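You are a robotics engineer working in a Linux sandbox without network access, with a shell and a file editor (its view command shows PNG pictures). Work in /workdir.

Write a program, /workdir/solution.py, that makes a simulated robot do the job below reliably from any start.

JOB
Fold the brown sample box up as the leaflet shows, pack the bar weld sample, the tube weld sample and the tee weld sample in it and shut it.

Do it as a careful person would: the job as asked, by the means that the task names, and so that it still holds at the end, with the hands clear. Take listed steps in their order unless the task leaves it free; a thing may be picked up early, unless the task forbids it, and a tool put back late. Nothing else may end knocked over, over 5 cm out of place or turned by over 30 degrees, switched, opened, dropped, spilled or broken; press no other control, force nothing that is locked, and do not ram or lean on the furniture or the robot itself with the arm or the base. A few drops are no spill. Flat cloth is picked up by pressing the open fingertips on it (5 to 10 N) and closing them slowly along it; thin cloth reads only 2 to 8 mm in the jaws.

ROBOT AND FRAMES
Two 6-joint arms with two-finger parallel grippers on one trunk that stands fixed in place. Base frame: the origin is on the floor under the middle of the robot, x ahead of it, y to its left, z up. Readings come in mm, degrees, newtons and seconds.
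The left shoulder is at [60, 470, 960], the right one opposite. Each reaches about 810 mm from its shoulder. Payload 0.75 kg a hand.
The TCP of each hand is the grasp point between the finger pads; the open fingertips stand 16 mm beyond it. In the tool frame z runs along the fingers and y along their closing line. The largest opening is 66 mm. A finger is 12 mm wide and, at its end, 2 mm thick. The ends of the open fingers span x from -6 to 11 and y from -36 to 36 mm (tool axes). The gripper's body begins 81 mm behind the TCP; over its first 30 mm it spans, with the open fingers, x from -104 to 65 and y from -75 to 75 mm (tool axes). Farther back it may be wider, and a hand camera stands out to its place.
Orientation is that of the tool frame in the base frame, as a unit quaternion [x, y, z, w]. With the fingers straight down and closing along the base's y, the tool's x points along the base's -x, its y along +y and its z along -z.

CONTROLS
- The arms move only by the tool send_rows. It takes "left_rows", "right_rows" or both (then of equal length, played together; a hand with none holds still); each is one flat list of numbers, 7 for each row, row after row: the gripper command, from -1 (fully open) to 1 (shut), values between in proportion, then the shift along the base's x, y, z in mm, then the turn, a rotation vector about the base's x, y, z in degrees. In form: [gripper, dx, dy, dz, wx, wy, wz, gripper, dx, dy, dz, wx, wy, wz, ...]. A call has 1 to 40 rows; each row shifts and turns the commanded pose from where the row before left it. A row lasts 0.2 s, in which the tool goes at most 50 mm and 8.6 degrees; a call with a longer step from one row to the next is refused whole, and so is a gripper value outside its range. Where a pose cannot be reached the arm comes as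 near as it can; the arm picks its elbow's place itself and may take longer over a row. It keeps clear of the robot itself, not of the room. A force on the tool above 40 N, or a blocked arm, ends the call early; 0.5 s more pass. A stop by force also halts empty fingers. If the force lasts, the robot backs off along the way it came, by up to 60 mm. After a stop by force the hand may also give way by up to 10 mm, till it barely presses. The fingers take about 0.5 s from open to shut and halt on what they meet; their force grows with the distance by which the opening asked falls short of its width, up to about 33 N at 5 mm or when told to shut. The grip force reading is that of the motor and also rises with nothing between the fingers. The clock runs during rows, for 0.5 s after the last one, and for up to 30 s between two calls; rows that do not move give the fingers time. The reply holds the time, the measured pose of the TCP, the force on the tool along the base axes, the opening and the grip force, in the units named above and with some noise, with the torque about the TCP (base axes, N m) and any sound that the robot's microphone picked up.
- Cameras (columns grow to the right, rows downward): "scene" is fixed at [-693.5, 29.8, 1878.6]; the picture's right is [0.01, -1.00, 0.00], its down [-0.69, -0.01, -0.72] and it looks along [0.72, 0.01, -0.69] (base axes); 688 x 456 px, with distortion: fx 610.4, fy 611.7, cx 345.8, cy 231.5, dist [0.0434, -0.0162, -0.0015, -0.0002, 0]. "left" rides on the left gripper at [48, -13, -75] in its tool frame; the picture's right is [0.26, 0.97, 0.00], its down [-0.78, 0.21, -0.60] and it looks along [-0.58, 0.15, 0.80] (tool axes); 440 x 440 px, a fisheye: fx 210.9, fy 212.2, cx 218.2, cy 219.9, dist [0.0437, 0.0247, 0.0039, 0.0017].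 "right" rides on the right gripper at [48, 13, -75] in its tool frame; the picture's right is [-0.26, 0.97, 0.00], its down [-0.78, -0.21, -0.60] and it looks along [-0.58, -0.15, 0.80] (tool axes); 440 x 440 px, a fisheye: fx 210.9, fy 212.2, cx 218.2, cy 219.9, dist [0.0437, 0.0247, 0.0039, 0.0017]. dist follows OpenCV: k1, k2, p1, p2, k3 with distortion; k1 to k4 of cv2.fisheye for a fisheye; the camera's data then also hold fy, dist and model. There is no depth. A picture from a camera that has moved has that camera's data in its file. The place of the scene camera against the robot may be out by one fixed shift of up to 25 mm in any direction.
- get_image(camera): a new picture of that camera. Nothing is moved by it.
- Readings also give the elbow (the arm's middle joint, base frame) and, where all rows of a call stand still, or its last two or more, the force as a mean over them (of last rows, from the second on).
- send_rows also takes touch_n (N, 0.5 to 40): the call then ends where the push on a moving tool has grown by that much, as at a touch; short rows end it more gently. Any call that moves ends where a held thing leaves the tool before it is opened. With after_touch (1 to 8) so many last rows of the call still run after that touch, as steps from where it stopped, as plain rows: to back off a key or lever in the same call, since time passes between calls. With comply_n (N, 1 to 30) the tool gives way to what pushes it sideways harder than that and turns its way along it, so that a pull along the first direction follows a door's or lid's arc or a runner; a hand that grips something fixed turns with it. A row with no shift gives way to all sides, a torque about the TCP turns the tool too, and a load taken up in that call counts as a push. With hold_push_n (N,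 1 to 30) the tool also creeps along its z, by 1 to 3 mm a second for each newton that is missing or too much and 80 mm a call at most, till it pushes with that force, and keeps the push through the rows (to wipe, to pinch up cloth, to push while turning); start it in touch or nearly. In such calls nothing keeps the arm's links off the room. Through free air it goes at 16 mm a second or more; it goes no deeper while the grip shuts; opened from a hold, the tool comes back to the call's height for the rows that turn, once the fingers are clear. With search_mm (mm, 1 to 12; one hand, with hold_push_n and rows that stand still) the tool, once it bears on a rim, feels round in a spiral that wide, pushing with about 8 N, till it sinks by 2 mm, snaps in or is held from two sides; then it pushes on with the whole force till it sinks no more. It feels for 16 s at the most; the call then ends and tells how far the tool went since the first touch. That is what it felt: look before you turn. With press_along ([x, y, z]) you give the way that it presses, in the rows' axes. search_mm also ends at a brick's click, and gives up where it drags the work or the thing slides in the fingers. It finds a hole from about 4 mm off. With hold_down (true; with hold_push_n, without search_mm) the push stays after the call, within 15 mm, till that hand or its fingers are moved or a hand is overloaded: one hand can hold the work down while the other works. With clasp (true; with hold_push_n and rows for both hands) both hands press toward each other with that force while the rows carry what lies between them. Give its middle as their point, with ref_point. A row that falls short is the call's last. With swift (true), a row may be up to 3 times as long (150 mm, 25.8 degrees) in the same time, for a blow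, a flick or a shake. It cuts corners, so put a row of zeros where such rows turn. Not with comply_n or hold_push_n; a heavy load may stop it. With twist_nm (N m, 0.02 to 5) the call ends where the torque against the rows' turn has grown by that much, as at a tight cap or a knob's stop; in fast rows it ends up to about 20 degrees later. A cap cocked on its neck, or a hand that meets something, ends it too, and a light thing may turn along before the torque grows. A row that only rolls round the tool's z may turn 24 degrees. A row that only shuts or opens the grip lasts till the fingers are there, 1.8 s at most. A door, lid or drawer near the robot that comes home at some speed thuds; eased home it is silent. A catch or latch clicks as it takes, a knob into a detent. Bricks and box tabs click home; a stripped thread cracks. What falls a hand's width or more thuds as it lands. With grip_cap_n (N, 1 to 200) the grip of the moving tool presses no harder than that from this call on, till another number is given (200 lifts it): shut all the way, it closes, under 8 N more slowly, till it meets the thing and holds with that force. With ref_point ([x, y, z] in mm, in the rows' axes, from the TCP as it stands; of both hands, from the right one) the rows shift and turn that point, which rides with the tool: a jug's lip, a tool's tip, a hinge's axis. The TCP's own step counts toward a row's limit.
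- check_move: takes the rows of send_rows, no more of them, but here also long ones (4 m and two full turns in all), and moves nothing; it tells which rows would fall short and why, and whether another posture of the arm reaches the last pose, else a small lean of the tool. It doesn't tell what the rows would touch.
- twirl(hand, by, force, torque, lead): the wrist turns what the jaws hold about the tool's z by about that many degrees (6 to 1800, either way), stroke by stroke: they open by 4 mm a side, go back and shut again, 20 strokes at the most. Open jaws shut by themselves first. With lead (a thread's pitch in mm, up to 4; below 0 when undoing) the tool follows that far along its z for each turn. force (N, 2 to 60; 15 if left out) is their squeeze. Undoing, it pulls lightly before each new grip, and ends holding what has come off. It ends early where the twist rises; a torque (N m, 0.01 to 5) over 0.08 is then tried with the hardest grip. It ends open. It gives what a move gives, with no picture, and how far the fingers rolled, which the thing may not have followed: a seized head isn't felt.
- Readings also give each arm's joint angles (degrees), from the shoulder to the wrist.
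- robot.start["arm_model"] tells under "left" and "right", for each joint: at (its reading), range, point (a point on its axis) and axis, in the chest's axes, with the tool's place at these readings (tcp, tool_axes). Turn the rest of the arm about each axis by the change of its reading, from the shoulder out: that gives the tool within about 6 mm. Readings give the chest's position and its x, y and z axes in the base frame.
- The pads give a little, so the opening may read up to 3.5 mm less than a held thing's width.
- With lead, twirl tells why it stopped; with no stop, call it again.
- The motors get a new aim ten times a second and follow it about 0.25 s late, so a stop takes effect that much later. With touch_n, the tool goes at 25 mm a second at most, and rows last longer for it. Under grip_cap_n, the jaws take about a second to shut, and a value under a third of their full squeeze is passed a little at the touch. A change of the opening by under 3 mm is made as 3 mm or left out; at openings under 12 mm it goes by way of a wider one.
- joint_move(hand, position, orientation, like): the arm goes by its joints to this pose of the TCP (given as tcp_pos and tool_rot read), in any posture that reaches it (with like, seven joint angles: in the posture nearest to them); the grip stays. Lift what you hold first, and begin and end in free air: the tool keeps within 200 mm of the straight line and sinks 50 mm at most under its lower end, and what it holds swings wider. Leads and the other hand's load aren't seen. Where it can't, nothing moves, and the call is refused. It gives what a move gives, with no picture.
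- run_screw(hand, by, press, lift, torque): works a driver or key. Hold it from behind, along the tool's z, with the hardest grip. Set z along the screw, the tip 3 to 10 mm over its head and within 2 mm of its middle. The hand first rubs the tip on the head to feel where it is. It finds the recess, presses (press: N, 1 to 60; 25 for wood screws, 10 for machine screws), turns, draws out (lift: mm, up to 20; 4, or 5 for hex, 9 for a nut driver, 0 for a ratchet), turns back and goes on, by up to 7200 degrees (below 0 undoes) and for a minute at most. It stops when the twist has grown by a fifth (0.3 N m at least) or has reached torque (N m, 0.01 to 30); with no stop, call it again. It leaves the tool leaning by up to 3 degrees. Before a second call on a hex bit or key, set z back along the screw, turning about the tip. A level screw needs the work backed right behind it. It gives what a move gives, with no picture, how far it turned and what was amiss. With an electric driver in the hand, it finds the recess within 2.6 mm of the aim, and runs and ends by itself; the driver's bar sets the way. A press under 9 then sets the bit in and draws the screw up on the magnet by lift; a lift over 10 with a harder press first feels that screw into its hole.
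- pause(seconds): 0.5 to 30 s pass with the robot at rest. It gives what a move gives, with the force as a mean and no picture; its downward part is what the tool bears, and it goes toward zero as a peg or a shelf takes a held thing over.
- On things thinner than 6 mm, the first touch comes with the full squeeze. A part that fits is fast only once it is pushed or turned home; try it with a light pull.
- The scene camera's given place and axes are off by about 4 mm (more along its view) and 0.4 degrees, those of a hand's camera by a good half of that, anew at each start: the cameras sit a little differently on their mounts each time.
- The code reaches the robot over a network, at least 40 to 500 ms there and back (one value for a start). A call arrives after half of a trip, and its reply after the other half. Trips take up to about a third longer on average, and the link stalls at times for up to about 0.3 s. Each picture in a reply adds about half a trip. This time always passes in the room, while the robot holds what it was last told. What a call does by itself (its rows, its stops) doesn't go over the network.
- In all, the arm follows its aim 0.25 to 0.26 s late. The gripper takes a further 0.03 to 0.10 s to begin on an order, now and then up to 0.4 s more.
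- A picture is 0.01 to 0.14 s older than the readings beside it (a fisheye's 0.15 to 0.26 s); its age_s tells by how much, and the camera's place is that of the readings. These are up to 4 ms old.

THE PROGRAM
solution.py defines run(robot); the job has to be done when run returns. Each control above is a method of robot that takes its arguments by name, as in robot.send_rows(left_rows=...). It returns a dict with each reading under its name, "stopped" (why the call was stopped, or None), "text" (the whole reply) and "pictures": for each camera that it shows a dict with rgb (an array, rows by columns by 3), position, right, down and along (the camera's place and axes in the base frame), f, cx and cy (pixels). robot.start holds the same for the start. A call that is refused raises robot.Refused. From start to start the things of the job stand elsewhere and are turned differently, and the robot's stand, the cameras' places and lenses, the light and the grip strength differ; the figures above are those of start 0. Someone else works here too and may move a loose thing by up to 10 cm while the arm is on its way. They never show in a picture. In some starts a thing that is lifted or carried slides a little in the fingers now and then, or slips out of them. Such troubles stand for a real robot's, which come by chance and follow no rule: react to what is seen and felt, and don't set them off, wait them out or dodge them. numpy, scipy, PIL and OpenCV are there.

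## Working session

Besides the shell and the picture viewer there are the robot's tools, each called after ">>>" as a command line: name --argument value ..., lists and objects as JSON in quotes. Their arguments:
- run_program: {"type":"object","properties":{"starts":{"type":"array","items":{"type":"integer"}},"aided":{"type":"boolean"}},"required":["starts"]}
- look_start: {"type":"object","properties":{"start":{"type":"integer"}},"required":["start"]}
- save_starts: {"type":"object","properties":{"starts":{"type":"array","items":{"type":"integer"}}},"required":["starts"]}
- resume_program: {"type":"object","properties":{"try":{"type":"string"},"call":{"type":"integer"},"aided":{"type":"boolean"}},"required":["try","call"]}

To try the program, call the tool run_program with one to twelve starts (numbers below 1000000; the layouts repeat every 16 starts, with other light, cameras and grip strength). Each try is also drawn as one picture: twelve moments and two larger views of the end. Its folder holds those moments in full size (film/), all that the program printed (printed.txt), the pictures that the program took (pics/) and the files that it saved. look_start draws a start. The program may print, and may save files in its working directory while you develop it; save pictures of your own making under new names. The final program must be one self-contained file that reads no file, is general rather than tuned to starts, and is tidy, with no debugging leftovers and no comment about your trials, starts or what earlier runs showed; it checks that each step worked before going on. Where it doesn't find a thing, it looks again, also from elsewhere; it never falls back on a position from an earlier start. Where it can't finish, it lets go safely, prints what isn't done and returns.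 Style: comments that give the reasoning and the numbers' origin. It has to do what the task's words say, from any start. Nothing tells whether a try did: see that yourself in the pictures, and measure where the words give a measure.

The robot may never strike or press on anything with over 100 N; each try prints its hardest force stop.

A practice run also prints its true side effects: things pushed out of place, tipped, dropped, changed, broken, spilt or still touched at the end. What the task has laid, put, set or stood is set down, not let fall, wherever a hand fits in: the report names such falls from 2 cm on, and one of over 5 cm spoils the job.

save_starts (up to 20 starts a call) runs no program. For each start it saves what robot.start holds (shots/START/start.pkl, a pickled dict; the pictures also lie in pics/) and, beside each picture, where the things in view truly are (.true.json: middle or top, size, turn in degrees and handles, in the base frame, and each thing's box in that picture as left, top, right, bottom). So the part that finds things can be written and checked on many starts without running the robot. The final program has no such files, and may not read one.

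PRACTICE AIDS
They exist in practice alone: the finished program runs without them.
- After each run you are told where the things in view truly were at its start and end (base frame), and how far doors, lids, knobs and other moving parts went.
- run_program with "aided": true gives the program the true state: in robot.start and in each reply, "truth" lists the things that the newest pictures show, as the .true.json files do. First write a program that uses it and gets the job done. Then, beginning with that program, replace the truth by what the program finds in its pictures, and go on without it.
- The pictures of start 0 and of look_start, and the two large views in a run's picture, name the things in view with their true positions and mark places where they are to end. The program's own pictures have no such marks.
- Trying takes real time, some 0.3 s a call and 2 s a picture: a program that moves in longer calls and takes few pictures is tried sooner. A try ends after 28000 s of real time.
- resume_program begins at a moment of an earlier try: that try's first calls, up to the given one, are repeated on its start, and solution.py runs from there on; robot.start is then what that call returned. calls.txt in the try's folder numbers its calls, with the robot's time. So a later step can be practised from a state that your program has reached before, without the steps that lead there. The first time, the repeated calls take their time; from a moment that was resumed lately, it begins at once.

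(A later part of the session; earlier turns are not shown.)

```bash
cd /workdir; cat kin.py; cat mo.py
```

```text
import numpy as np
from scipy.spatial.transform import Rotation as Rot
UP,FORE,HAND,KINK=305.85,300.0,200.0,np.radians(11.23)
SH={'left':np.array([60,470,960.]),'right':np.array([60,-470,960.])}
SG={'left':-1,'right':1}
def Rx(a): c,s=np.cos(a),np.sin(a); return np.array([[1,0,0],[0,c,-s],[0,s,c]])
def Ry(a): c,s=np.cos(a),np.sin(a); return np.array([[c,0,s],[0,1,0],[-s,0,c]])
def Rz(a): c,s=np.cos(a),np.sin(a); return np.array([[c,-s,0],[s,c,0],[0,0,1]])
# q (rad), right-arm sign convention for both: heading, shoulder, elbow, roll, pitch, spin
def fk(h,q,full=False):
    R1=Rz(q[0]); e=SH[h]+R1@Ry(q[1]+KINK)@[0,0,UP]; R3=R1@Ry(q[1]+q[2]); w=e+R3[:,2]*FORE
    R4=R3@Rz(q[3]); R5=R4@Ry(q[4]); R=R5@Rz(q[5]); p=w+R[:,2]*HAND
    if not full: return p,R
    ax=np.array([[0,0,1],R1[:,1],R1[:,1],R3[:,2],R4[:,1],R[:,2]]); pt=np.array([SH[h],SH[h],e,w,w,w])
    return p,R,ax,pt
def jac(h,q,tip=0):
    p,R,ax,pt=fk(h,q,True); return np.vstack([np.cross(ax,p+tip*R[:,2]-pt).T,ax.T])
def ik(h,p,R,flip=False):
    d=p-R[:,2]*HAND-SH[h]; r=np.hypot(d[0],d[1]); D=np.linalg.norm(d)
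    c=(UP**2+D*D-FORE**2)/(2*UP*D)
    if abs(c)>1: return None
    a=np.arctan2(r,d[2])-np.arccos(c); f=np.arctan2(r-UP*np.sin(a),d[2]-UP*np.cos(a)); hd=np.arctan2(d[1],d[0])
    M=(Rz(hd)@Ry(f)).T@R; s=-1 if flip else 1
    return np.array([hd,a-KINK,f-a+KINK,np.arctan2(s*M[1,2],s*M[0,2]),s*np.arccos(np.clip(M[2,2],-1,1)),np.arctan2(s*M[2,1],-s*M[2,0])])
def qread(h,r):
    q=np.radians(np.delete(r[h+'_joint angles'],2)); q[[0,3,5]]*=SG[h]; return q
def grav(h,q):
    p,R,ax,pt=fk(h,q,True); e,w=pt[2],pt[3]; t=np.zeros(6)
    for j0,c,m in ((1,(pt[0]+e)/2+(e-pt[0])*0.18,0.8),(2,(e+w)/2,0.85),(5,w+R[:,2]*100-R[:,0]*10,0.8)):
        for j in range(j0+1): t[j]+=ax[j]@np.cross((c-pt[j])/1000,[0,0,-9.81*m])
    return t
import numpy as np, pickle, glob
from scipy.spatial.transform import Rotation as Rot
from kin import *
np.set_printoptions(suppress=True,precision=1,linewidth=200)
A=lambda *a: np.array(a,float)
rad=np.radians; deg=np.degrees
cos=lambda a:np.cos(rad(a)); sin=lambda a:np.sin(rad(a))
def unit(v): v=np.asarray(v,float); return v/np.linalg.norm(v)
def frame(z,y):
    z=unit(z); y=np.asarray(y,float); y=unit(y-z*(y@z)); return np.column_stack([np.cross(y,z),y,z])
def rv(ax,a): return Rot.from_rotvec(unit(ax)*a,degrees=True).as_matrix()
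def rz(a): return rv([0,0,1],a)
def rvec(R): return Rot.from_matrix(R).as_rotvec(degrees=True)
X,Y,Z=np.eye(3); DOWN=np.diag([-1.,1,-1]); O=np.zeros(3)
_f=open('out.txt','w')
def print(*a): _f.write(' '.join(str(x) for x in a)+'\n'); _f.flush()
D0=rad([.28,0,.15,.22,.05,.3]); D1=rad([0,.09,.06,0,.1,0]); SAG=rad([0,.11,.17,0,.06,0])
KP=A(80,240,220,50,55,20); TIP=A(2,0,16)
OFFS={'left':rad([.65,-.34,.38,-1.53,-.71,-.46]),'right':rad([.97,.02,.1,-2.31,-1.49,-1.93])}
def okq(q): return q is not None and q[1]<rad(69) and abs(q[5])<rad(174) and abs(q[3])<rad(174) and q[4]<rad(124)
class Hand:
    """frames are (tip centre, rotation, gap, force)"""
    def __init__(s,b,h):
        s.b=b; s.h=h; s.offs=OFFS[h]; s.lead=np.zeros(6); s.bias=np.zeros(6); s.g=66; s.F=O
        s.sync(np.array(b.last[h+'_tcp_pos'])+[0,0,10],DOWN)
    def sync(s,p,R):
        s.b.call('joint_move',hand=s.h,position=p.tolist(),orientation=Rot.from_matrix(R).as_quat().tolist()); s.cmd=(p,R); s.q=s.qm(); s.lead=np.zeros(6)
    def read(s): r=s.b.last; return np.array(r[s.h+'_tcp_pos']),Rot.from_quat(r[s.h+'_tool_rot']).as_matrix()
    def qm(s): q=ik(s.h,*s.read()); return (qread(s.h,s.b.last) if q is None else q)+s.offs
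    def pose(s,q=None): p,R=fk(s.h,s.qm() if q is None else q); return p+R@TIP,R
    def aimed(s): return s.pose(s.q)
    @property
    def gap(s): return s.b.last[s.h+'_finger_gap']
    def ik(s,p,R): return ik(s.h,p-R@TIP,R)
    def row(s,q,dq=None):
        h=s.h; g=grav(h,q); s.lead=np.clip(s.lead+(q-s.q if dq is None else dq)/rad(.1),-1,1); s.q=q
        p,R,ax,P=fk(h,q,True); tau=np.cross(ax,(p+R@TIP-P)/1000)@s.F
        p,R=fk(h,q-s.offs-SAG*g+s.lead*(D0+D1*abs(g))+s.bias+tau/KP); d=np.r_[p-s.cmd[0],rvec(R@s.cmd[1].T)]; s.cmd=(p,R)
        n=int(max(1,np.ceil(np.linalg.norm(d[:3])/49),np.ceil(np.linalg.norm(d[3:])/8.5)))
        return [[np.clip(1-s.g/33,-1,1),*(d/n)]]*n
    def rows(s,frames,step=25,astep=6,n=1):
        out=[]
        for w in frames:
            p0,R0=s.aimed(); g0,F0=s.g,s.F; p,R,g,F=[*w,None,None,None][:4]
            R=R0 if R is None else R; g=g0 if g is None else g; F=O if F is None else F; p=p0 if p is None else p
            v=rvec(R@R0.T); m=int(max(n,np.ceil(np.linalg.norm(p-p0)/step),np.ceil(np.linalg.norm(v)/astep)))
            for t in np.arange(1,m+1)/m:
                q=s.ik(p0+(p-p0)*t,Rot.from_rotvec(v*t,degrees=True).as_matrix()@R0)
                if not okq(q): raise RuntimeError(f'unreachable {s.h} {p0+(p-p0)*t} {None if q is None else deg(q)}')
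                s.F=F0+(F-F0)*t; s.g=0 if g==0 else (max(g0,s.gap if g0==0 else 0)*(1-t)+g*t); out+=s.row(q)
        return out
    def send(s,rows,still=0,tag='',**kw):
        rows=rows+[[np.clip(1-s.g/33,-1,1),0,0,0,0,0,0]]*still
        for i in range(0,len(rows),40):
            r=s.b.call('send_rows',**{s.h+'_rows':[float(x) for q in rows[i:i+40] for x in q]},**kw)
            if 'out of reach' in r['text']: s.lost=True; print('SHORT',[l[:150] for l in r['text'].split('\n') if 'out of reach' in l])
            if r['stopped']: print('STOP',r['stopped'][:70]); s.cmd=s.read(); s.q=s.qm(); s.F=O; s.lost=True; break
        (p,R),(t,Rt)=s.aimed(),s.pose(); Rb=s.b.box()[1]
        if tag is not None: print(s.b.n,s.h[0],tag,'err',(t-p)@Rb,f'{np.linalg.norm(rvec(Rt@R.T)):.0f}d F',np.round(np.array(r[s.h+'_wrist_force'])@Rb).astype(int),'gap',s.gap,*[l for l in r['text'].split('\n') if 'click' in l or 'heard' in l or 'sound' in l],'|',s.b.angles())
        s.b.save(); return not r['stopped']
    def play(s,frames,step=25,astep=6,n=1,still=0,tag='',**kw): return s.send(s.rows(frames,step,astep,n),still,tag,**kw)
    def fix(s,tol=.8,tag=None):
        for i in range(2):
            e=s.q-s.qm()
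            if np.linalg.norm(jac(s.h,s.q,16)[:3]@e)<tol: break
            s.bias=s.bias+e*.8; s.send(s.row(s.q,e*.5),1,tag)
    def fly(s,p,R,g=None,height=870,tag=None):
        """up, across by the joints, and down"""
        s.bias=np.zeros(6); p0,R0=s.aimed(); out=s.rows([(A(*p0[:2],max(p0[2],height)),R0)],40); s.F=O
        if getattr(s,'lost',False): s.send(out,0,None); out=[]; s.sync(*s.read()); s.lost=False
        if g is not None: s.g=g
        q0=s.q; q1=s.ik(A(*p[:2],max(p[2],height)),R)
        if not okq(q1): raise RuntimeError(f'unreachable fly {s.h} {p} {None if q1 is None else deg(q1)}')
        L=[fk(s.h,q0+(q1-q0)*t) for t in np.linspace(0,1,11)]
        n=int(np.ceil(10*max(max(np.linalg.norm(u[0]-v[0])/45,np.linalg.norm(rvec(u[1]@v[1].T))/7.8) for u,v in zip(L,L[1:]))))
        for t in np.arange(1,n+1)/n: out+=s.row(q0+(q1-q0)*t)
        return s.send(out+s.rows([(p,R)],35),0,tag,grip_cap_n=200)
    def turn(s,frames):
        """the half turn of the hand about its axis (+1 or -1) that keeps all frames in reach with least spin"""
        best=None
        for sg in (1,-1):
            Q=[s.ik(p,R*[sg,sg,1]) for p,R in frames]
            if all(okq(q) for q in Q) and all(abs(a[5]-b[5])<2.5 for a,b in zip(Q,Q[1:])):
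                c=max(abs(q[5]) for q in Q)
                if best is None or c<best[0]: best=(c,sg)
        if best is None: raise RuntimeError(f'no reach {s.h} {[(p,None if s.ik(p,R) is None else deg(s.ik(p,R))) for p,R in frames]}')
        return best[1]
class Bot:
    def __init__(s,robot):
        s.r=robot; s.last=robot.start; s.T={}; s.n=0; s.H={}; s.note(robot.start); s.L=Hand(s,'left'); s.R=Hand(s,'right'); s.save()
    def __getstate__(s): return {k:(v if k!='last' else {a:b for a,b in v.items() if a!='pictures'}) for k,v in s.__dict__.items() if k not in ('r','H')}
    @staticmethod
    def resume(robot,run,n):
        H=pickle.load(open(glob.glob(f'/workdir/runs/{run}*/hist.pkl')[0],'rb')); H={k:v for k,v in H.items() if k<=n}
        s=pickle.loads(H[max(H)]); s.r=robot; s.H=H; s.n=n; s.last={**s.last,**robot.start}; s.note(robot.start); return s
    def save(s): s.H[s.n]=pickle.dumps(s); pickle.dump(s.H,open('hist.pkl','wb'))
    def call(s,f,**kw):
        r=getattr(s.r,f)(**kw); s.n+=1; s.note(r)
        if f!='get_image': s.last=r
        return r
    def note(s,r):
        for t in r.get('truth') or []: s.T[t['name'].replace('brown sample box ','').replace('brown sample ','')]=t
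    def angles(s):
        ab=lambda n:''.join(w[0] for w in n.split()) if ' ' in n else n
        b=s.T['box']; v={ab(n):round(t['now']) for n,t in s.T.items() if 'now' in t}; old=getattr(s,'shown',{}); s.shown=v
        return f"{int(b['centre'][0])},{int(b['centre'][1])},{b['yaw']:.0f}"+(f" t{b['tilt']} z{b['centre'][2]}" if b['tilt'] or b['centre'][2]>743 else '')+' '+' '.join(f'{k}={a}' for k,a in v.items() if a!=old.get(k,0))
    def box(s):
        b=s.T['box']; R=rz(b['yaw']); o=A(*b['centre'][:2],740); return (lambda *p:o+R@A(*p)),R
    def pic(s,c): r=s.call('get_image',camera=c); s.save(); print(s.n,'PIC',c,s.angles())
    def wait(s,t): s.call('pause',seconds=t); s.save()
```

```bash
cd /workdir; cat ops.py; cat exp.py; cat fake.py; cat solution.py
```

```text
from mo import *
def drag(b,h,src,dst):
    R=frame(-Z,np.cross(Z,src-SH[h.h])); h.fly(src+Z*20,R,66); h.play([(src+Z*3,R),(src,R,None,-Z*8)],10,tag=None)
    h.play([(dst,R,None,-Z*8+unit(dst-src)*3)],15,tag='drag'); p,_=h.pose(); h.play([(A(*p[:2],src[2]+2),R),(A(*p[:2],src[2]+40),R)],tag=None)
def grasp(b,h,P,n,L,t0,top=57,hold=6,face=True,first=50):
    """P on the crease (table level), n outward; returns True when the panel is held by its faces"""
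    ax=np.cross(n,Z); R0=frame(-Z,n); sg=h.turn([(P,rv(ax,l)@R0) for l in (-3,25,top)]); R0=R0*[sg,sg,1]
    S,N=(15,18) if t0<6 else (12,15)
    def at(d,l,g,cmd,F=0,up=0): R=rv(ax,l)@R0; return P-n*d+R[:,1]*sg*g/2+Z*(3+up+2*max(0,sin(l))),R,cmd,-Z*F
    def roll(l0,l1,F=N,tag='roll',g1=None):
        g=h.gap+2; g1=g if g1 is None else g1; m=int(np.ceil(abs(l1-l0)/5.5))
        return h.play([at(2,l0+(l1-l0)*t,g+(g1-g)*t,floor,F) for t in np.arange(1,m+1)/m],tag=tag and f'{tag} {l1}')
    g=L*cos(t0)+4; W=min(66,g+10); l=-3.2
    h.fly(*at(7,l,W,W,0,4)[:3],height=740+30+L*sin(t0)); h.fix(); h.play([at(7,l,W,W,N)],n=3,tag='land')
    h.play([at(4,l,g,0,N)],n=4,tag='close',grip_cap_n=S)
    l1=28 if t0<6 else first if t0<40 else 25
    ok=roll(l,l1); l=l1
    if ok and face and t0>22:
        if h.gap>6: roll(l,0,N*.7,'back',3); l=0
        if h.gap<12:
            h.play([(None,None,0,h.F)],tag=None,grip_cap_n=22); roll(l,top,8); b.wait(hold); print('held',b.angles()); roll(top,0,3,'back'); return True
    if ok and not face and t0>6: b.wait(hold); print('held',b.angles())
    if ok and l>15: roll(l,15,6,'back'); l=15
    g=h.gap; W=min(66,L+10); h.play([at(4,l,(g+W)/2,(g+W)/2,0,3),at(7,l,W,W,0,8),at(7,l,W,W,0,14),at(7,-3,W,W,0,75)],tag='open',grip_cap_n=200)
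    return False
def fold(b,h,name,P,n,L,**kw):
    for k in range(6):
        B,R=b.box(); t0=b.T[name]['now']
        if grasp(b,h,B(*P,0),R@n,L,t0,**kw): return
        b.pic(h.h)
    raise RuntimeError('fold failed')
def carry(b,h,x,y,yaw):
    B,R=b.box(); p,Rt=h.pose(); o=B(0,0,0); d=yaw-b.T['box']['yaw']; m=int(max(abs(d)/6,np.hypot(x-o[0],y-o[1])/25,1))+1
    h.play([(o+(A(x,y,740)-o)*t+rz(d*t)@(p-o)+Z*2*(t<1),rz(d*t)@Rt) for t in np.arange(1,m+1)/m],tag='carry')
def leave(b,h,g=14,up=60):
    p,R=h.aimed(); h.play([(p+Z*3,R),(p+Z*3,R,g),(p+Z*3,R,g),(p+Z*up,R,g)],tag='leave',grip_cap_n=200)
def hold(b,h,p,z,y,N=18):
    R=frame(z,y); sg=h.turn([(p,R)]); R=R*[sg,sg,1]; h.fly(p+Z*8,R,0); h.fix(2); h.play([(p,R,0,-Z*N)],n=3,tag='hold')
def ear(b,h,sx,sy,side,top=148,hold=4,r=36,depth=22):
    B,Rb=b.box(); up=Rb@A(sx*cos(side),0,sin(side)); d=Rb@Y*sy; H=B(sx*91.5,sy*78.3,1.5)+up*(47-depth); ax=up*sx*sy
    R0=frame(-up,np.cross(up,d)); at=lambda a,R0:(H+rv(ax,a)@d*r,rv(ax,a)@R0)
    sg=h.turn([at(a,R0) for a in (0,50,100,top)]); R0=R0*[sg,sg,1]; p,R=at(0,R0)
    h.fly(p+up*35,R,26); h.play([(p,R)],15,tag=None); h.play([(p,R,0)],n=3,tag='grip',grip_cap_n=25)
    h.play([at(a,R0) for a in np.linspace(0,top,20)[1:]],astep=9,tag='ear'); b.wait(hold); print('held',b.angles())
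    h.play([at(a,R0) for a in np.linspace(top,95,8)[1:]],astep=9,tag=None); leave(b,h,14,45)
def park(b,h):
    sg=1 if h.h=='left' else -1; h.fly(A(360,sg*440,1000),DOWN,66)
class Cut:
    """vertical plane across a hinge: u inward from P, z above the table, lean>0 puts the body inward"""
    def __init__(s,h,P,n,keys):
        s.P,s.n,s.ax,s.R0,s.sg=P,n,np.cross(n,Z),frame(-Z,n),1
        s.sg=h.turn([s.at(u,z,l)[:2] for u,z,l in keys])
    def at(s,u,z,l,g=0,ref=0,cmd=None,F=(0,0)):
        """ref +1: the inner tip is at (u,z); -1: the outer tip"""
        R=rv(s.ax,l)@s.R0
        return s.P-s.n*u+Z*z+R[:,1]*ref*g/2,R*[s.sg,s.sg,1],(g if cmd is None else cmd),-s.n*F[0]+Z*F[1]
def finish(b,h,P,n,L,t0,top=150,k=.01,link=0,hold=6,depth=13,N=10):
    rho=L-depth; e=lambda t:A(-cos(t),sin(t)); m=lambda t:A(-sin(t),-cos(t))
    pt=lambda t:A(0,1.5)+link*e(t/2)+rho*e(t)
    force=lambda t:-m(t)*k*min(max(t-t0,0),(16.8 if link else 8.4)+.34*t)*1000/rho-e(t)*N
    c=Cut(h,P,n,[(*pt(t0),t0-90),(*pt(110),20),(*pt(135),42)])
    h.fly(*c.at(*(pt(t0)+e(t0)*30),t0-90,26)[:3]); h.play([c.at(*pt(t0),t0-90,26)],15,tag=None); h.fix()
    h.play([c.at(*pt(t0),t0-90,0)],n=3,tag='grip',grip_cap_n=25)
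    h.play([c.at(*pt(t),t-90,0,F=force(t)) for t in np.linspace(t0,132,11)],tag='roll')
    fr=[]
    for s in np.linspace(0,1,7)[1:]:
        t=132+(top-132)*s; fr.append(c.at(*(pt(t)+1.5*m(t)),42-6*s,3+13*s,-1,F=force(t)+e(t)*N*s*.5))
    h.play(fr,tag='push',grip_cap_n=200); b.wait(hold); print('held',b.angles())
    h.play([c.at(*(pt(t)+2*m(t)),min(36,t-90),16,-1,F=force(t)*.3+e(t)*N*.3) for t in np.linspace(top,95,7)[1:]]+[c.at(*(pt(92)+e(92)*40+2*m(92)),2,16,-1)],tag='back')
def take(b,h,sx,y=0,depth=25):
    B,R=b.box(); t=b.T['right side' if sx>0 else 'left side']['now']; e=A(-cos(t),sin(t)); pt=A(0,1.5)+(48.5-depth)*e
    c=Cut(h,B(sx*91.5,y,0),R@X*sx,[(*pt,t-90)])
    h.fly(*c.at(*(pt+e*40),t-90,26)[:3]); h.play([c.at(*pt,t-90,26)],15,tag=None); h.play([c.at(*pt,t-90,0)],n=3,tag=None,grip_cap_n=25)
def release(b,h,g=14):
    p,R=h.aimed(); h.play([(p,R,g),(p,R,g),(p,R,g),(p-R[:,2]*45,R,g)],tag='leave',grip_cap_n=200)
NM={1:'right',-1:'left'}
def ear(b,h,sx,sy,top=148,hold=4,r=36,depth=22):
    side=b.T[NM[sx]+' side']['now']; a0=b.T[NM[sx]+(' back' if sy>0 else ' front')+' ear']['now']
    B,Rb=b.box(); up=Rb@A(sx*cos(side),0,sin(side)); d=Rb@Y*sy; H=B(sx*91.5,sy*78.3,1.5)+up*(47-depth); ax=up*sx*sy
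    R0=frame(-up,np.cross(up,d)); at=lambda a,R0:(H+rv(ax,a)@d*r,rv(ax,a)@R0)
    sg=h.turn([at(a,R0) for a in (a0,50,100,top)]); R0=R0*[sg,sg,1]; p,R=at(a0,R0)
    h.fly(p+up*35,R,26); h.play([(p,R)],15,tag=None); h.fix(1.5); h.play([(p,R,0)],n=3,tag='grip',grip_cap_n=25)
    h.play([at(a,R0) for a in np.linspace(a0,top,21)[1:]],astep=9,tag='ear'); b.wait(hold); print('held',b.angles())
    h.play([at(a,R0) for a in np.linspace(top,90,8)[1:]],astep=9,tag=None); release(b,h)
def fold2(b,h,ang,P,n,L,**kw):
    for k in range(6):
        B,R=b.box()
        if grasp(b,h,B(*P,0),R@n,L,ang(),**kw): return
        b.pic(h.h)
    raise RuntimeError('fold failed')
def pinch(b,h,P,n,span,t0,top=48,hold=4,face=True,S2=18,d=7,floor=0):
    """span: how far the panel's edge lies outside the hinge; True when it ends held by its faces"""
    c=Cut(h,P,n,[(4,3,-3),(2,4,25),(2,5,top)]); S,N=(14,18) if t0<6 else (12,15)
    at=lambda u,l,g,cmd,F=0,up=0:c.at(u,3+up+2*max(0,sin(l)),l,g,1,cmd,(0,-F))
    def roll(l0,l1,F=N,tag='roll',g1=None):
        g=h.gap+2; g1=g if g1 is None else g1; m=int(np.ceil(abs(l1-l0)/5.5))
        return h.play([at(2,l0+(l1-l0)*t,g+(g1-g)*t,floor,F) for t in np.arange(1,m+1)/m],tag=tag and f'{tag} {l1}')
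    W=min(66,span+14); l=-3.2; d=min(d,(W-span)/2)
    h.fly(*at(d,l,W,W,0,4)[:3],height=740+95); h.fix(); h.play([at(d,l,W,W,N)],n=3,tag=None)
    h.play([at(4,l,span+4,floor,N)],n=4,tag='close',grip_cap_n=S)
    ok=roll(l,26); l=26
    if ok and (h.gap>.6*span or t0>15):
        ok=top==l or roll(l,top); l=top
        if ok and face and t0>18:
            h.play([(None,None,0,h.F)],tag=None,grip_cap_n=S2)
            if h.gap>10: roll(l,0,N*.7,'back',3); l=0
            if h.gap<12:
                if l<top: roll(l,top,8)
                b.wait(hold); print('held',b.angles()); roll(top,0,3,'back'); release(b,h); return True
        elif ok:
            if not face and t0>18 and not floor: h.play([(None,None,0,h.F)],n=3,tag='squeeze',grip_cap_n=S2)
            b.wait(hold); print('held',b.angles())
    if ok and l>12: roll(l,12,4,None); l=12
    g=h.gap+2; h.play([at(2,l,g,floor,0,2)],n=1,tag=None); h.play([at(3,l,g+10,g+10,0,6),at(4,l,W,W,0,8),at(6,l,W,W,0,12),at(6,-3,W,W,0,85)],tag='open',grip_cap_n=200)
    return False
def chain(fw,wt,iw,rho,off=1.5):
    e=lambda t:A(-cos(t),sin(t)); a=fw+wt+iw
    return A(0,1.5)+48.1*e(fw)+6.9*e(fw+wt)+rho*e(a)+off*A(-sin(a),-cos(a)),a
def rollover(b,h):
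    B,R=b.box(); s0=[b.T[k]['now'] for k in ('front wall','wall top','inner wall')]
    c=Cut(h,B(0,-81.5,0),-R@Y,[(0,90,30),(35,55,15),(8,15,0)])
    K=np.array([(*s0,47,30,66,0),(66,11,s0[2]+11,38,28,66,1),(77,25,s0[2]+17,37,20,66,1),(84,42,s0[2]+22,38,10,54,1),(88,57,86,39,3,36,1),(90,72,92,38,0,20,1),(90,80,98,36,0,9,1)])
    def at(k):
        fw,wt,iw,rho,l,g,f=k; p,a=chain(fw,wt,iw,rho); F=f*11*(8.4+.34*wt)/rho*A(sin(a)*(a<180),cos(a)); return c.at(*p,l,g,1,F=F)
    p,Rt,g,_=at(K[0]); h.fly(p+Z*25-R@Y*8,Rt,66); h.play([at(K[0])],tag=None); h.fix()
    for k0,k1 in zip(K,K[1:]): h.play([at(k0+(k1-k0)*t) for t in np.arange(1,6)/5],tag=f'roll {k1[:3]}')
    p,Rt=h.aimed(); h.play([(p,Rt,0)],n=4,tag='squeeze',grip_cap_n=25); h.play([(p-Z*3,Rt,0,-Z*15)],n=4,tag='down'); b.pic(h.h); b.wait(2); h.play([(p,Rt,0)],n=2,tag='up')
    h.play([(p,Rt,16)],n=3,tag='loose',grip_cap_n=200)
def rollover(b,h):
    B,R=b.box(); s0=[b.T[k]['now'] for k in ('front wall','wall top','inner wall')]
    c=Cut(h,B(0,-81.5,0),-R@Y,[(0,90,30),(35,55,15),(8,15,0)]); i=s0[2]
    K=np.array([(*s0,30,66,0),(s0[0]+8,6,i+12,30,66,1),(74,14,i+19,25,66,1),(85,27,i+24,15,62,1),(92,45,90,8,48,1),(94,60,92,3,33,1),(94,72,96,0,21,1),(92,80,100,0,10,1)])
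    def at(k):
        fw,wt,iw,l,g,f=k; p,a=chain(fw,wt,iw,35); s=115+l
        if a<s: p=chain(fw,wt,iw,46.5)[0]-11.5*A(-cos(s),sin(s))
        F=f*11*(8.4+.34*wt)/35*A(min(.4,sin(a))*(a<200),-1 if a<215 else cos(a)); return c.at(*p,l,g,1,F=F)
    p,Rt,g,_=at(K[0]); h.fly(p+Z*25,Rt,66); h.play([(p+Z*4,Rt)],tag=None); h.fix()
    for k0,k1 in zip(K,K[1:]): h.play([at(k0+(k1-k0)*t) for t in np.arange(1,6)/5],tag=f'roll {k1[:3]}')
    p,Rt=h.aimed(); h.play([(p,Rt,0)],n=4,tag='squeeze',grip_cap_n=25); h.play([(p-Z*3,Rt,0,-Z*15)],n=4,tag='down'); b.pic(h.h); b.wait(2); h.play([(p,Rt,0)],n=2,tag='up')
    h.play([(p,Rt,16)],n=3,tag='loose',grip_cap_n=200)
def roll2(b,h,x=0):
    B,R=b.box(); t=b.T['front wall']['now']; u0=-55*cos(t)-9
    c=Cut(h,B(x,-81.5,0),-R@Y,[(u0,40,0),(20,60,-35),(8,15,0)]); at=lambda u,z,l,g,F=(0,0),cmd=None:c.at(u,z,l,g,-1,cmd,F)
    h.fly(*at(u0,100,0,66)[:3]); h.play([at(u0,37,0,66)],tag=None); h.fix()
    h.play([at(-18,44,0,66,(4,0)),at(-1.5,46,0,66,(8,0))],6,tag='push')
    h.play([at(-1.5,46,-35,66,(8,0))],astep=5,tag='lean'); h.play([at(-1.5,46,-35,41,(8,0))],n=4,tag='over')
    h.play([at(-1.5,46-6*s,-35*(1-s),41-6*s,(8,-5*s)) for s in np.linspace(0,1,9)[1:]],tag='press')
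    h.play([at(-1.5,40-14*s,0,35-13*s,(6,-5)) for s in np.linspace(0,1,6)[1:]],tag='down')
    h.play([at(-1.5,26-8*s,0,22-10*s,(3,-3)) for s in np.linspace(0,1,6)[1:]],tag='in')
    h.play([at(-1.5,18,0,10,cmd=0)],n=5,tag='squeeze'); b.pic(h.h)
    h.play([at(-1.5,14,0,10,(0,-20),cmd=0)],n=5,tag='push'); b.pic(h.h); b.wait(3); print('held',b.angles())
def roll2(b,h,x=0):
    B,R=b.box(); t=b.T['front wall']['now']; u0=-55*cos(t)-9; U=-5
    c=Cut(h,B(x,-81.5,0),-R@Y,[(u0,40,0),(20,60,-35),(8,15,0)]); at=lambda u,z,l,g,F=(0,0),cmd=None:c.at(u,z,l,g,-1,cmd,F)
    h.fly(*at(u0,100,0,66)[:3]); h.play([at(u0,34,0,66)],tag=None); h.fix()
    h.play([at(-18,40,0,66,(2,0)),at(U,42,0,66,(4,0))],6,tag='push')
    h.play([at(U,42,-38,66,(5,-2))],astep=5,tag='lean'); h.fix(1.5,'fix'); h.play([at(U,42,-38,44,(5,-2))],n=4,tag='over')
    h.play([at(U,42-6*s,-38*(1-s),44-8*s,(4,-2-3*s)) for s in np.linspace(0,1,9)[1:]],tag='press')
    h.play([at(U,36-10*s,0,36-12*s,(3,-5)) for s in np.linspace(0,1,6)[1:]],tag='down')
    h.play([at(U+2*s,26-8*s,0,24-12*s,(0,-3)) for s in np.linspace(0,1,6)[1:]],tag='in')
    h.play([at(-1.5,18,0,10,cmd=0)],n=5,tag='squeeze'); b.pic(h.h)
    h.play([at(-1.5,14,0,10,(0,-15),cmd=0)],n=5,tag='push'); b.pic(h.h); b.wait(3); print('held',b.angles())
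def roll2(b,h,x=0):
    B,R=b.box(); t=b.T['front wall']['now']; u0=-55*cos(t)-9; U=-6
    c=Cut(h,B(x,-81.5,0),-R@Y,[(u0,40,0),(20,60,-35),(8,15,0)]); at=lambda u,z,l,g,F=(0,0),cmd=None:c.at(u,z,l,g,-1,cmd,F)
    h.fly(*at(u0,100,0,66)[:3]); h.play([at(u0,34,0,66)],tag=None); h.fix()
    h.play([at(-18,40,0,66,(2,0)),at(U,42,0,66,(3,0))],6,tag='push')
    h.play([at(U,42,-38,66,(4,-2))],astep=5,tag=None); h.fix(1.5); h.play([at(U,42,-38,46,(4,-2))],n=4,tag='over')
    h.play([at(U,42-6*s,-38*(1-s),46-6*s,(3,-2-3*s)) for s in np.linspace(0,1,9)[1:]],tag='press')
    h.play([at(U,36-9*s,0,40-4*s,(0,-5-5*s)) for s in np.linspace(0,1,6)[1:]],tag='down')
    h.play([at(U+2*s,27-7*s,0,36-11*s,(0,-10)) for s in np.linspace(0,1,6)[1:]],tag='in')
    h.play([at(U+2+2*s,20-5*s,0,25-9*s,(0,-10)) for s in np.linspace(0,1,6)[1:]],tag='in2')
    h.play([at(-1.5,15,0,10,(0,-5),cmd=0)],n=5,tag='squeeze'); return c
from ops import *
def run(robot):
    b=Bot.resume(robot,'027',295); L=b.L; h=b.R
    c=roll2(b,h,-62); b.wait(2); print(b.angles()); B,R=b.box(); print(h.pose()[1].T@(R@X))
    Rt=frame(R@A(-.4,0,-1),R@Y); Rt=Rt*([1,1,1] if Rt[:,0]@(R@X)<0 else [-1,-1,1]); p=B(66,-75,56)
    if not robot.start: print(deg(L.ik(p,Rt)))
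    L.fly(p+Z*12,Rt,0); L.fix()
    for F in (0,10,18,24): L.play([(p,Rt,0,-Z*F)],n=3,still=4,tag=f'F{F}')
    b.pic('right'); b.pic('scene')
    h.play([(None,None,9)],n=3,still=4,tag='9'); h.play([(None,None,12)],n=3,still=4,tag='12');  h.play([(None,None,15)],n=3,still=4,tag='15'); b.pic('right')
"""Kinematic stand-in for dry runs (dev only)."""
import numpy as np, pickle, glob
from scipy.spatial.transform import Rotation as Rot
class Fake:
    def __init__(s): s.start={}; s.s=None
    def get(s):
        return {'stopped':None,'text':'',**s.s}
    def init(s):
        import mo,gc
        if s.s is None:
            s.b=[o for o in gc.get_objects() if isinstance(o,mo.Bot)][0]; s.s={k:v for k,v in s.b.last.items() if k not in('truth','text','stopped')}
    def upd(s):
        import kin
        for h in (s.b.L,s.b.R):
            p,R=kin.fk(h.h,h.q-h.offs); s.s[h.h+'_tcp_pos']=p; s.s[h.h+'_tool_rot']=Rot.from_matrix(R).as_quat(); s.s[h.h+'_finger_gap']=max(h.g,2.2)
    def send_rows(s,**kw): s.init(); s.upd(); return s.get()
    def joint_move(s,**kw): s.init(); return s.get()
    def pause(s,**kw): s.init(); return s.get()
    get_image=pause
if __name__=='__main__':
    import os,sys,traceback; os.makedirs('/tmp/dry',exist_ok=True); os.chdir('/tmp/dry'); sys.path.insert(0,'/workdir')
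    import exp
    try: exp.run(Fake()); print('dry ok')
    except Exception: print(traceback.format_exc()[-600:])
import sys,traceback; sys.path.insert(0,'/workdir')
def run(robot):
    import mo
    try:
        import exp; exp.run(robot)
    except Exception: mo.print(traceback.format_exc()[-700:])
```

```bash
cd /workdir; ls runs | tail -20; cat o; cat sheet.py; ./o 029 | tail -30; ./o 030 | tail -20; ls runs/030*/ runs/030*/pics; cat shots/1/pics/*scene*.true.json 2>/dev/null | head -c 5000; ls shots/1 shots/1/pics
```

```text
016_start1
017_start10
017_start13
017_start3
017_start4
017_start5
017_start7
018_start1
019_start1
020_start1
021_start1
022_start1
023_start1
024_start1
025_start1
026_start1
027_start1
028_start1
029_start1
030_start1
#!/bin/bash
d=$(ls -dt /workdir/runs/$1*/ | head -1); cat $d/out.txt | sed -e 's/\[ */[/g; s/  */ /g; s/\. /.0 /g'
import sys,glob
from PIL import Image, ImageDraw
run=sys.argv[1]; keys=sys.argv[2].split(','); cols=int(sys.argv[3]) if len(sys.argv)>3 else 4; sc=float(sys.argv[4]) if len(sys.argv)>4 else 1
d=sorted(glob.glob(f'/workdir/runs/{run.strip(".")}*'))[-1]
fs=[]
allp=sorted(glob.glob(d+'/pics/*.png'))
for k in keys:
    if k.startswith('i'): fs.append(allp[int(k[1:])])
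    elif k.startswith('f'): fs+=sorted(glob.glob(f'{d}/film/{int(k[1:]):02d}_*.png'))
    elif ':' in k: a,b=k.split(':'); fs+=[f for f in allp if int(a)<=int(f.split('/')[-1].split('_')[0])<=int(b)]
    else: fs+=sorted(glob.glob(f'{d}/pics/{int(k):03d}_*.png'))
ims=[]
for f in fs:
    im=Image.open(f).convert('RGB'); im=im.resize((int(im.width*sc),int(im.height*sc)),Image.LANCZOS); ImageDraw.Draw(im).text((3,3),f.split('/')[-1],fill=(255,255,0)); ims.append(im)
rows=[ims[i:i+cols] for i in range(0,len(ims),cols)]
W=max(sum(i.width for i in r) for r in rows); H=sum(max(i.height for i in r) for r in rows)
o=Image.new('RGB',(W,H)); y=0
for r in rows:
    x=0
    for i in r: o.paste(i,(x,y)); x+=i.width
    y+=max(i.height for i in r)
o.save('/workdir/v/a.png'); print(o.size)
313 r loose err [-1.2 2.3 0.3] 1d F [9 14 -4] gap 15.4 | 351,73,0 ls=88 fw=90 wt=35 iw=123 rs=87
315 r low err [1.1 2.9 6.6] 1d F [-6 -8 12] gap 16.5 | 351,73,0 wt=40 iw=125 rs=88
316 r fix err [0.9 2.4 -0.6] 1d F [0 -1 8] gap 15.7 | 351,73,0 wt=45 iw=124
317 r fix err [-1.3 -0.1 -3.3] 0d F [-4 -5 5] gap 15.4 | 350,71,0 wt=47 iw=123
318 r squeeze err [-1.5 -3.0 -4.7] 1d F [-4 -7 4] gap 8.1 | 350,71,0 fw=91 wt=58 iw=122
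held 8.1 351,71,0 iw=121
320 r push10 err [-1.2 -3.0 -2.9] 1d F [-5 -8 18] gap 8.1 | 351,71,0 wt=59 iw=120
321 r push20 err [-1.0 -2.9 -1.0 ] 1d F [-5 -8 30] gap 8.1 | 351,71,0 fw=90
held 8.1 351,71,0 wt=60
323 PIC right 351,71,0 
324 r unload err [-1.4 -2.8 -2.9] 1d F [2 3 -3] gap 8.1 | 351,71,0 
325 r 16 err [-2.1 -0.9 -2.3] 1d F [7 12 -4] gap 16.2 | 350,70,0 wt=50
326 r 30 err [-2.2 -2.5 -2.1] 1d F [1 3 -3] gap 29.7 | 350,70,0 wt=44 iw=119 rlw=0
327 r 60 err [-2.1 -2.8 -1.8] 1d F [1 2 -3] gap 59.6 | 350,70,0 ls=87 fw=57 wt=30 iw=88 rs=87 rfe=86
328 r up err [-3.0 -3.6 -8.8] 1d F [0 2 -5] gap 59.6 | 350,70,0 fw=52 iw=87 rfe=85
329 PIC right 350,70,0 lfe=85
304 r press err [-1.7 2.8 -1.9] 1d F [-3 -11 4] gap 40.0 | 350,73,0 ls=84 lfe=89 fw=89 wt=7 iw=115 bw=0
305 r down err [-3.0 1.8 -3.5] 1d F [1 4 9] gap 37.5 | 350,73,0 ls=85 lfe=90 fw=90 wt=14 iw=122
STOP stopped in row 5 (right hand): the held thing left the tool; the comma
306 r in err [0.0 0.0 0.] 0d F [-3 -3 0] gap 25.2 | 350,73,0 ls=87 wt=29 iw=125
307 r in2 err [-3.7 -1.3 0.8] 1d F [4 11 0] gap 16.8 | 349,71,0 wt=41 iw=124
308 r squeeze err [-2.9 -2.2 0.6] 1d F [6 12 -6] gap 8.1 | 350,72,0 ls=88 fw=91 wt=56 iw=123
351,72,0 wt=58 iw=121 bw=-1 lid=1
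[-1.0 0.0 -0.]
Traceback (most recent call last):
 File "solution.py", line 5, in run
 import exp; exp.run(robot)
 ~~~~~~~^^^^^^^
 File "/workdir/exp.py", line 7, in run
 L.fly(p+Z*12,Rt,0); L.fix()
 ~~~~~^^^^^^^^^^^^^
 File "/workdir/mo.py", line 73, in fly
 if not okq(q1): raise RuntimeError(f'unreachable fly {s.h} {p} {None if q1 is None else deg(q1)}')
 ^^^^^^^^^^^^^^^^^^^^^^^^^^^^^^^^^^^^^^^^^^^^^^^^^^^^^^^^^^^^^^^^^^^^^^^^^^^^^^^^^^
RuntimeError: unreachable fly left [417.0 -3.0 808.] None

runs/030_start1/:
calls.txt
film
film.png
hist.pkl
out.txt
printed.txt
solution.py
{"time_s": 0.0, "things": [{"name": "brown sample box", "centre": [388.0, 59.0, 741.0], "size": [183.0, 163.0, 3.0], "yaw": 1.0, "tilt": 0, "foot_top_z": [740.0, 743.0], "box": [284, 237, 365, 300]}, {"name": "bar weld sample", "centre": [589.0, -182.0, 748.0], "size": [70.0, 25.0, 16.0], "yaw": -49.0, "tilt": 0, "foot_top_z": [740.0, 756.0], "box": [356, 189, 367, 208]}, {"name": "brown sample box inside", "top": [388.0, 60.0, 743.0], "size": [156.0, 126.0], "yaw": 1.0}, {"name": "tube weld sample", "centre": [497.0, -300.0, 750.0], "size": [80.0, 20.0, 20.0], "yaw": -108.0, "tilt": 0, "foot_top_z": [740.0, 760.0], "box": [398, 197, 425, 209]}, {"name": "tee weld sample", "centre": [334.0, -276.0, 750.0], "size": [70.0, 36.0, 20.0], "yaw": -48.0, "tilt": 0, "foot_top_z": [740.0, 760.0], "box": [425, 228, 443, 250]}, {"name": "brown sample box left side", "centre": [272.0, 57.0, 741.0], "moves": "turns", "axis": [-0.02, 1.0, 0.0], "pivot": [296.0, 57.0, 741.0], "now": 0.0, "shut_open": [90.0, 0.0], "box": [313, 278, 373, 312]}, {"name": "brown sample box left front ear", "centre": [274.0, -51.0, 741.0], "handles": [[284.0, -73.0, 741.0]], "moves": "turns", "axis": [-1.0, -0.02, 0.0], "pivot": [273.0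, -21.0, 741.0], "now": -0.0, "shut_open": [90.0, 0.0], "box": [365, 271, 389, 289]}, {"name": "brown sample box front wall", "centre": [390.0, -47.0, 741.0], "moves": "turns", "axis": [-1.0, -0.02, 0.0], "pivot": [389.0, -23.0, 741.0], "now": -0.0, "shut_open": [90.0, 0.0], "box": [334, 231, 380, 278]}, {"name": "brown sample box wall top", "centre": [390.0, -75.0, 741.0], "moves": "turns", "axis": [-1.0, -0.02, 0.0], "pivot": [390.0, -71.0, 741.0], "now": -0.0, "shut_open": [90.0, 0.0], "box": [349, 231, 382, 271]}, {"name": "brown sample box inner wall", "centre": [390.0, -101.0, 741.0], "handles": [[391.0, -117.0, 741.0]], "moves": "turns", "axis": [-1.0, -0.02, 0.0], "pivot": [390.0, -78.0, 741.0], "now": 0.0, "shut_open": [90.0, 0.0], "box": [351, 227, 395, 271]}, {"name": "brown sample box left back ear", "centre": [271.0, 162.0, 741.0], "handles": [[280.0, 183.0, 741.0]], "moves": "turns", "axis": [1.0, 0.02, 0.0], "pivot": [270.0, 135.0, 741.0], "now": 0.0, "shut_open": [90.0, 0.0], "box": [295, 300, 321, 317]}, {"name": "brown sample box back wall", "centre": [386.0, 164.0, 741.0], "moves": "turns", "axis": [1.0, 0.02, 0.0], "pivot": [387.0, 140.0, 741.0], "now": -0.0, "shut_open": [90.0, 0.0], "box": [269, 257, 312, 307]}, {"name": "brown sample box right side", "centre": [504.0, 60.0, 741.0], "moves": "turns", "axis": [0.02, -1.0, 0.0], "pivot": [479.0, 60.0, 741.0], "now": 0.0, "shut_open": [90.0, 0.0], "box": [282, 228, 334, 256]}, {"name": "brown sample box right front ear", "centre": [505.0, -47.0, 741.0], "handles": [[501.0, -70.0, 741.0]], "moves": "turns", "axis": [-1.0, -0.02, 0.0], "pivot": [505.0, -18.0, 741.0], "now": -0.0, "shut_open": [90.0, 0.0], "box": [327, 223, 351, 237]}, {"name": "brown sample box left lid wing", "centre": [279.0, 266.0, 741.0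], "handles": [[265.0, 277.0, 741.0]], "moves": "turns", "axis": [-0.02, 1.0, 0.0], "pivot": [298.0, 264.0, 741.0], "now": 0.0, "shut_open": [90.0, 0.0], "box": [245, 307, 295, 336]}, {"name": "brown sample box right back ear", "centre": [502.0, 166.0, 741.0], "handles": [[497.0, 186.0, 741.0]], "moves": "turns", "axis": [1.0, 0.02, 0.0], "pivot": [503.0, 139.0, 741.0], "now": 0.0, "shut_open": [90.0, 0.0], "box": [264, 250, 285, 262]}]}shots/1:
pics
start.pkl

shots/1/pics:
000_left.json
000_left.png
000_left.true.json
000_right.json
000_right.png
000_right.true.json
000_scene.json
000_scene.png
000_scene.true.jsonls: cannot access 'runs/030*/pics': No such file or directory
```

View /workdir/start0/pics/000_scene.png

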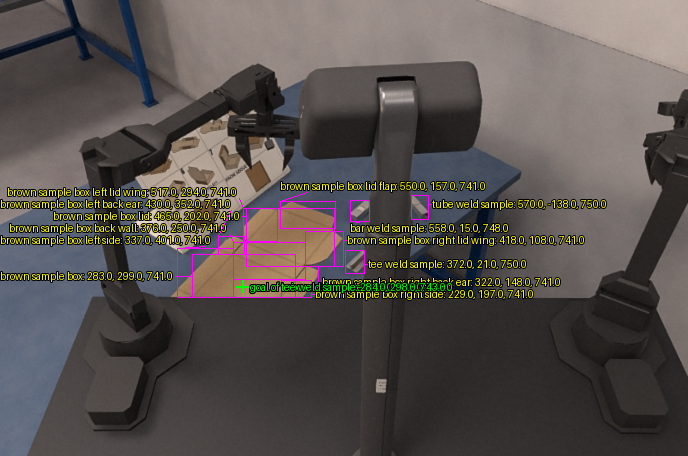

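```bash
cd /workdir; ls runs/029*/pics runs/028*/pics; python3 sheet.py 029 i-2,i-1,f11 3 1.2; ./o 028 | tail -22
```

```text
runs/028_start1/pics:
362_right.json
362_right.png
364_right.json
364_right.png
366_scene.json
366_scene.png

runs/029_start1/pics:
368_scene.json
368_scene.png
379_right.json
379_right.png
386_right.json
386_right.png
(1824, 528)
300 r push err [1.6 3.4 1.0 ] 1d F [-10 -20 2] gap 66.1 | 350,73,0 lfe=90 fw=90 iw=73 rfe=90
301 r lean err [-0.1 1.3 -1.5] 1d F [9 7 -5] gap 66.1 | 350,73,0 t1 z743.0 lfe=89 fw=86 bw=1 rfe=89
302 r fix err [0.0 1.0 0.6] 1d F [8 8 -5] gap 65.8 | 350,73,0 t1 z743.0 fw=85
303 r over err [0.0 1.6 1.7] 1d F [8 7 -5] gap 43.7 | 350,73,0 t2 z744.0 fw=86 iw=76 bw=2
304 r press err [-1.7 3.6 -0.8] 1d F [-7 -15 6] gap 36.1 | 350,73,0 lfe=91 fw=90 wt=9 iw=113 bw=0 rs=83 rfe=90
305 r down err [-1.9 4.6 9.0 ] 1d F [5 8 7] gap 26.3 | 350,73,0 ls=84 lfe=90 wt=13 iw=119
306 r in err [-1.6 5.7 17.0 ] 2d F [2 6 12] gap 20.2 | 350,73,0 ls=85 wt=20 iw=122
307 r squeeze err [-1.5 3.8 16.8] 1d F [-12 -18 14] gap 16.5 | 350,73,0 ls=86 wt=23 iw=126
308 PIC right 350,73,0 iw=127
STOP stopped in row 5 (right hand): the force on the tool passed its limit 
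309 r push err [0.0 0.0 0.] 0d F [-2 -3 0] gap 13.4 | 350,73,0 ls=87 wt=33 iw=126
310 PIC right 350,73,0 wt=34
held 351,73,0 fw=91 wt=50 iw=124
312 PIC scene 351,73,0 ls=88 rs=88
```

View /workdir/v/a.png

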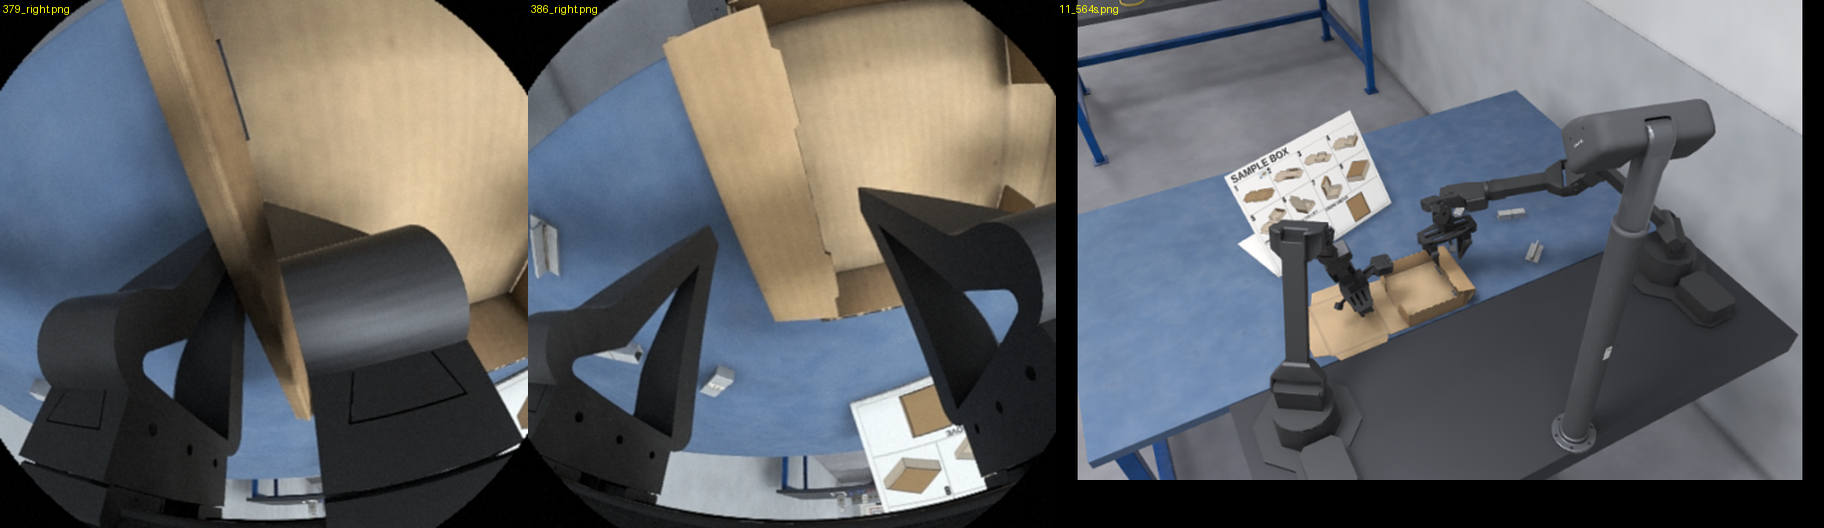

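```bash
cd /workdir; ./o 023 | head -70; cat runs/023*/solution.py | head -5; ./o 024 | head -30
```

```text
202 l carry err [1.3 -1.3 -0.2] 0d F [5 -5 -1] gap 2.0 | 372,297,-1 wt=-1
203 l leave err [-1.8 1.4 -2.4] 0d F [0 1 -5] gap 14.0 | 372,298,-1 
204 PIC left 372,298,-1 
209 l close err [-1.5 -3.5 1.0 ] 1d F [3 -8 12] gap 55.7 | 372,294,-1 wt=0
210 l roll 26 err [-3.6 -0.4 -1.4] 1d F [2 -7 8] gap 44.2 | 374,300,-2 wt=10 iw=26
211 l roll 48 err [-2.8 -3.6 -0.5] 2d F [-1 -4 25] gap 42.6 | 375,302,-3 wt=4 iw=52
held 375,302,-2 wt=2 iw=55
STOP stopped in row 2 (left hand): the held thing left the tool; the comman
215 l open err [5.2 -2.5 7.9] 2d F [-1 2 -4] gap 65.5 | 376,318,-1 wt=0 iw=28
216 PIC left 376,318,-1 
223 l close err [-1.7 -1.1 0.8] 1d F [5 -6 9] gap 50.7 | 376,315,-1 
224 l roll 26 err [-2.8 0.2 -2.3] 1d F [4 -4 6] gap 35.8 | 376,319,-1 wt=7 iw=53
225 l roll 48 err [-2.2 -5.6 -0.5] 1d F [0 -6 19] gap 34.2 | 376,319,-1 wt=3 iw=80
227 l back 0 err [-1.2 -6.1 2.1] 1d F [-5 3 15] gap 2.2 | 376,320,-1 wt=0 iw=89
228 l roll 48 err [-0.5 -1.4 0.2] 1d F [-2 -2 16] gap 2.2 | 379,322,-2 wt=16 iw=119
held 379,322,-2 
230 l back 0 err [0.7 -2.7 2.5] 1d F [-6 5 10] gap 2.2 | 378,322,-1 wt=2 iw=88
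231 l leave err [-0.8 -1.3 -1.9] 0d F [1 0 -6] gap 14.3 | 377,327,-2 t1 z743.0 fw=2 wt=4 iw=72 bw=1
232 PIC left 377,328,-2 t1 z742.0 
233 PIC scene 377,328,-2 t1 z742.0 
238 l grip err [0.7 -1.5 -0.1] 0d F [0 0 0] gap 2.0 | 377,329,-2 fw=1 iw=70 bw=0
239 l roll err [0.8 2.6 -4.3] 1d F [0 2 15] gap 2.2 | 378,332,-3 fw=0 wt=5 iw=129
240 l push err [-2.4 -0.4 -4.6] 1d F [-2 3 11] gap 16.2 | 377,336,-3 wt=10 iw=153
held 377,336,-3 
242 l back err [0.7 -1.2 -0.2] 0d F [0 0 -6] gap 16.8 | 379,345,-2 wt=4 iw=87
243 PIC left 379,345,-2 
244 PIC scene 379,345,-2 
import sys,traceback; sys.path.insert(0,'/workdir')
def run(robot):
    import mo
    try:
        import exp; exp.run(robot)
249 l close err [-1.3 -5.4 1.2] 1d F [6 -8 12] gap 51.5 | 380,343,-2 wt=5 iw=92
250 l roll 26 err [-2.5 -3.3 0.6] 1d F [1 -1 19] gap 50.4 | 381,346,-4 fw=28 wt=9 iw=97
251 l roll 48 err [-1.9 -2.4 1.2] 1d F [-1 -1 28] gap 50.1 | 381,346,-4 ls=85 fw=49 iw=102
held 381,346,-4 
255 l open err [-2.2 -3.0 0.0 ] 0d F [0 0 -6] gap 66.1 | 380,376,-2 fw=19 wt=4 iw=90
256 PIC left 380,376,-2 
257 PIC scene 380,376,-2 
262 l close err [-2.6 -3.1 0.6] 1d F [-1 -4 12] gap 50.4 | 380,373,-2 
263 l roll 26 err [-1.6 -2.1 -1.2] 1d F [1 -1 19] gap 45.6 | 380,373,-2 lfe=84 fw=52
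264 l roll 48 err [-1.2 -3.2 -0.7] 1d F [-6 -2 23] gap 44.8 | 380,373,-2 ls=84 lfe=87 fw=75 rs=82 rfe=87
265 l squeeze err [-1.0 -3.1 0.3] 1d F [-8 -1 26] gap 42.6 | 381,373,-2 fw=76
held 381,373,-2 
269 l open err [-2.0 -1.1 -1.2] 0d F [0 1 -6] gap 66.1 | 384,381,-2 lfe=84 fw=43 wt=2 iw=72 rfe=86
270 PIC left 384,381,-2 
271 PIC scene 384,381,-2 
276 l close err [0.6 1.1 0.7] 0d F [4 -3 9] gap 39.2 | 385,380,-2 fw=42 rfe=85
277 l roll 26 err [0.9 5.5 -3.8] 1d F [2 0 10] gap 20.7 | 385,379,-3 ls=83 lfe=89 fw=89 wt=3 iw=66 rfe=89
278 l roll 48 err [1.4 -1.5 -1.7] 2d F [-6 -4 18] gap 18.8 | 385,378,-3 ls=60 lfe=154 fw=111 wt=9 iw=55 rs=60 rfe=154
279 l squeeze err [1.7 -0.1 -3.6] 1d F [1 -3 14] gap 14.6 | 385,378,-3 ls=53 lfe=156 fw=116 wt=8 iw=46 rs=53 rfe=157
held 385,378,-3 ls=49 fw=119 wt=7 iw=42 rs=49
283 l open err [1.5 0.0 1.3] 0d F [0 1 -5] gap 55.4 | 386,382,-3 ls=70 lfe=93 fw=65 wt=2 iw=56 rs=69 rfe=93
284 PIC left 386,382,-3 
285 PIC scene 386,382,-3 
```

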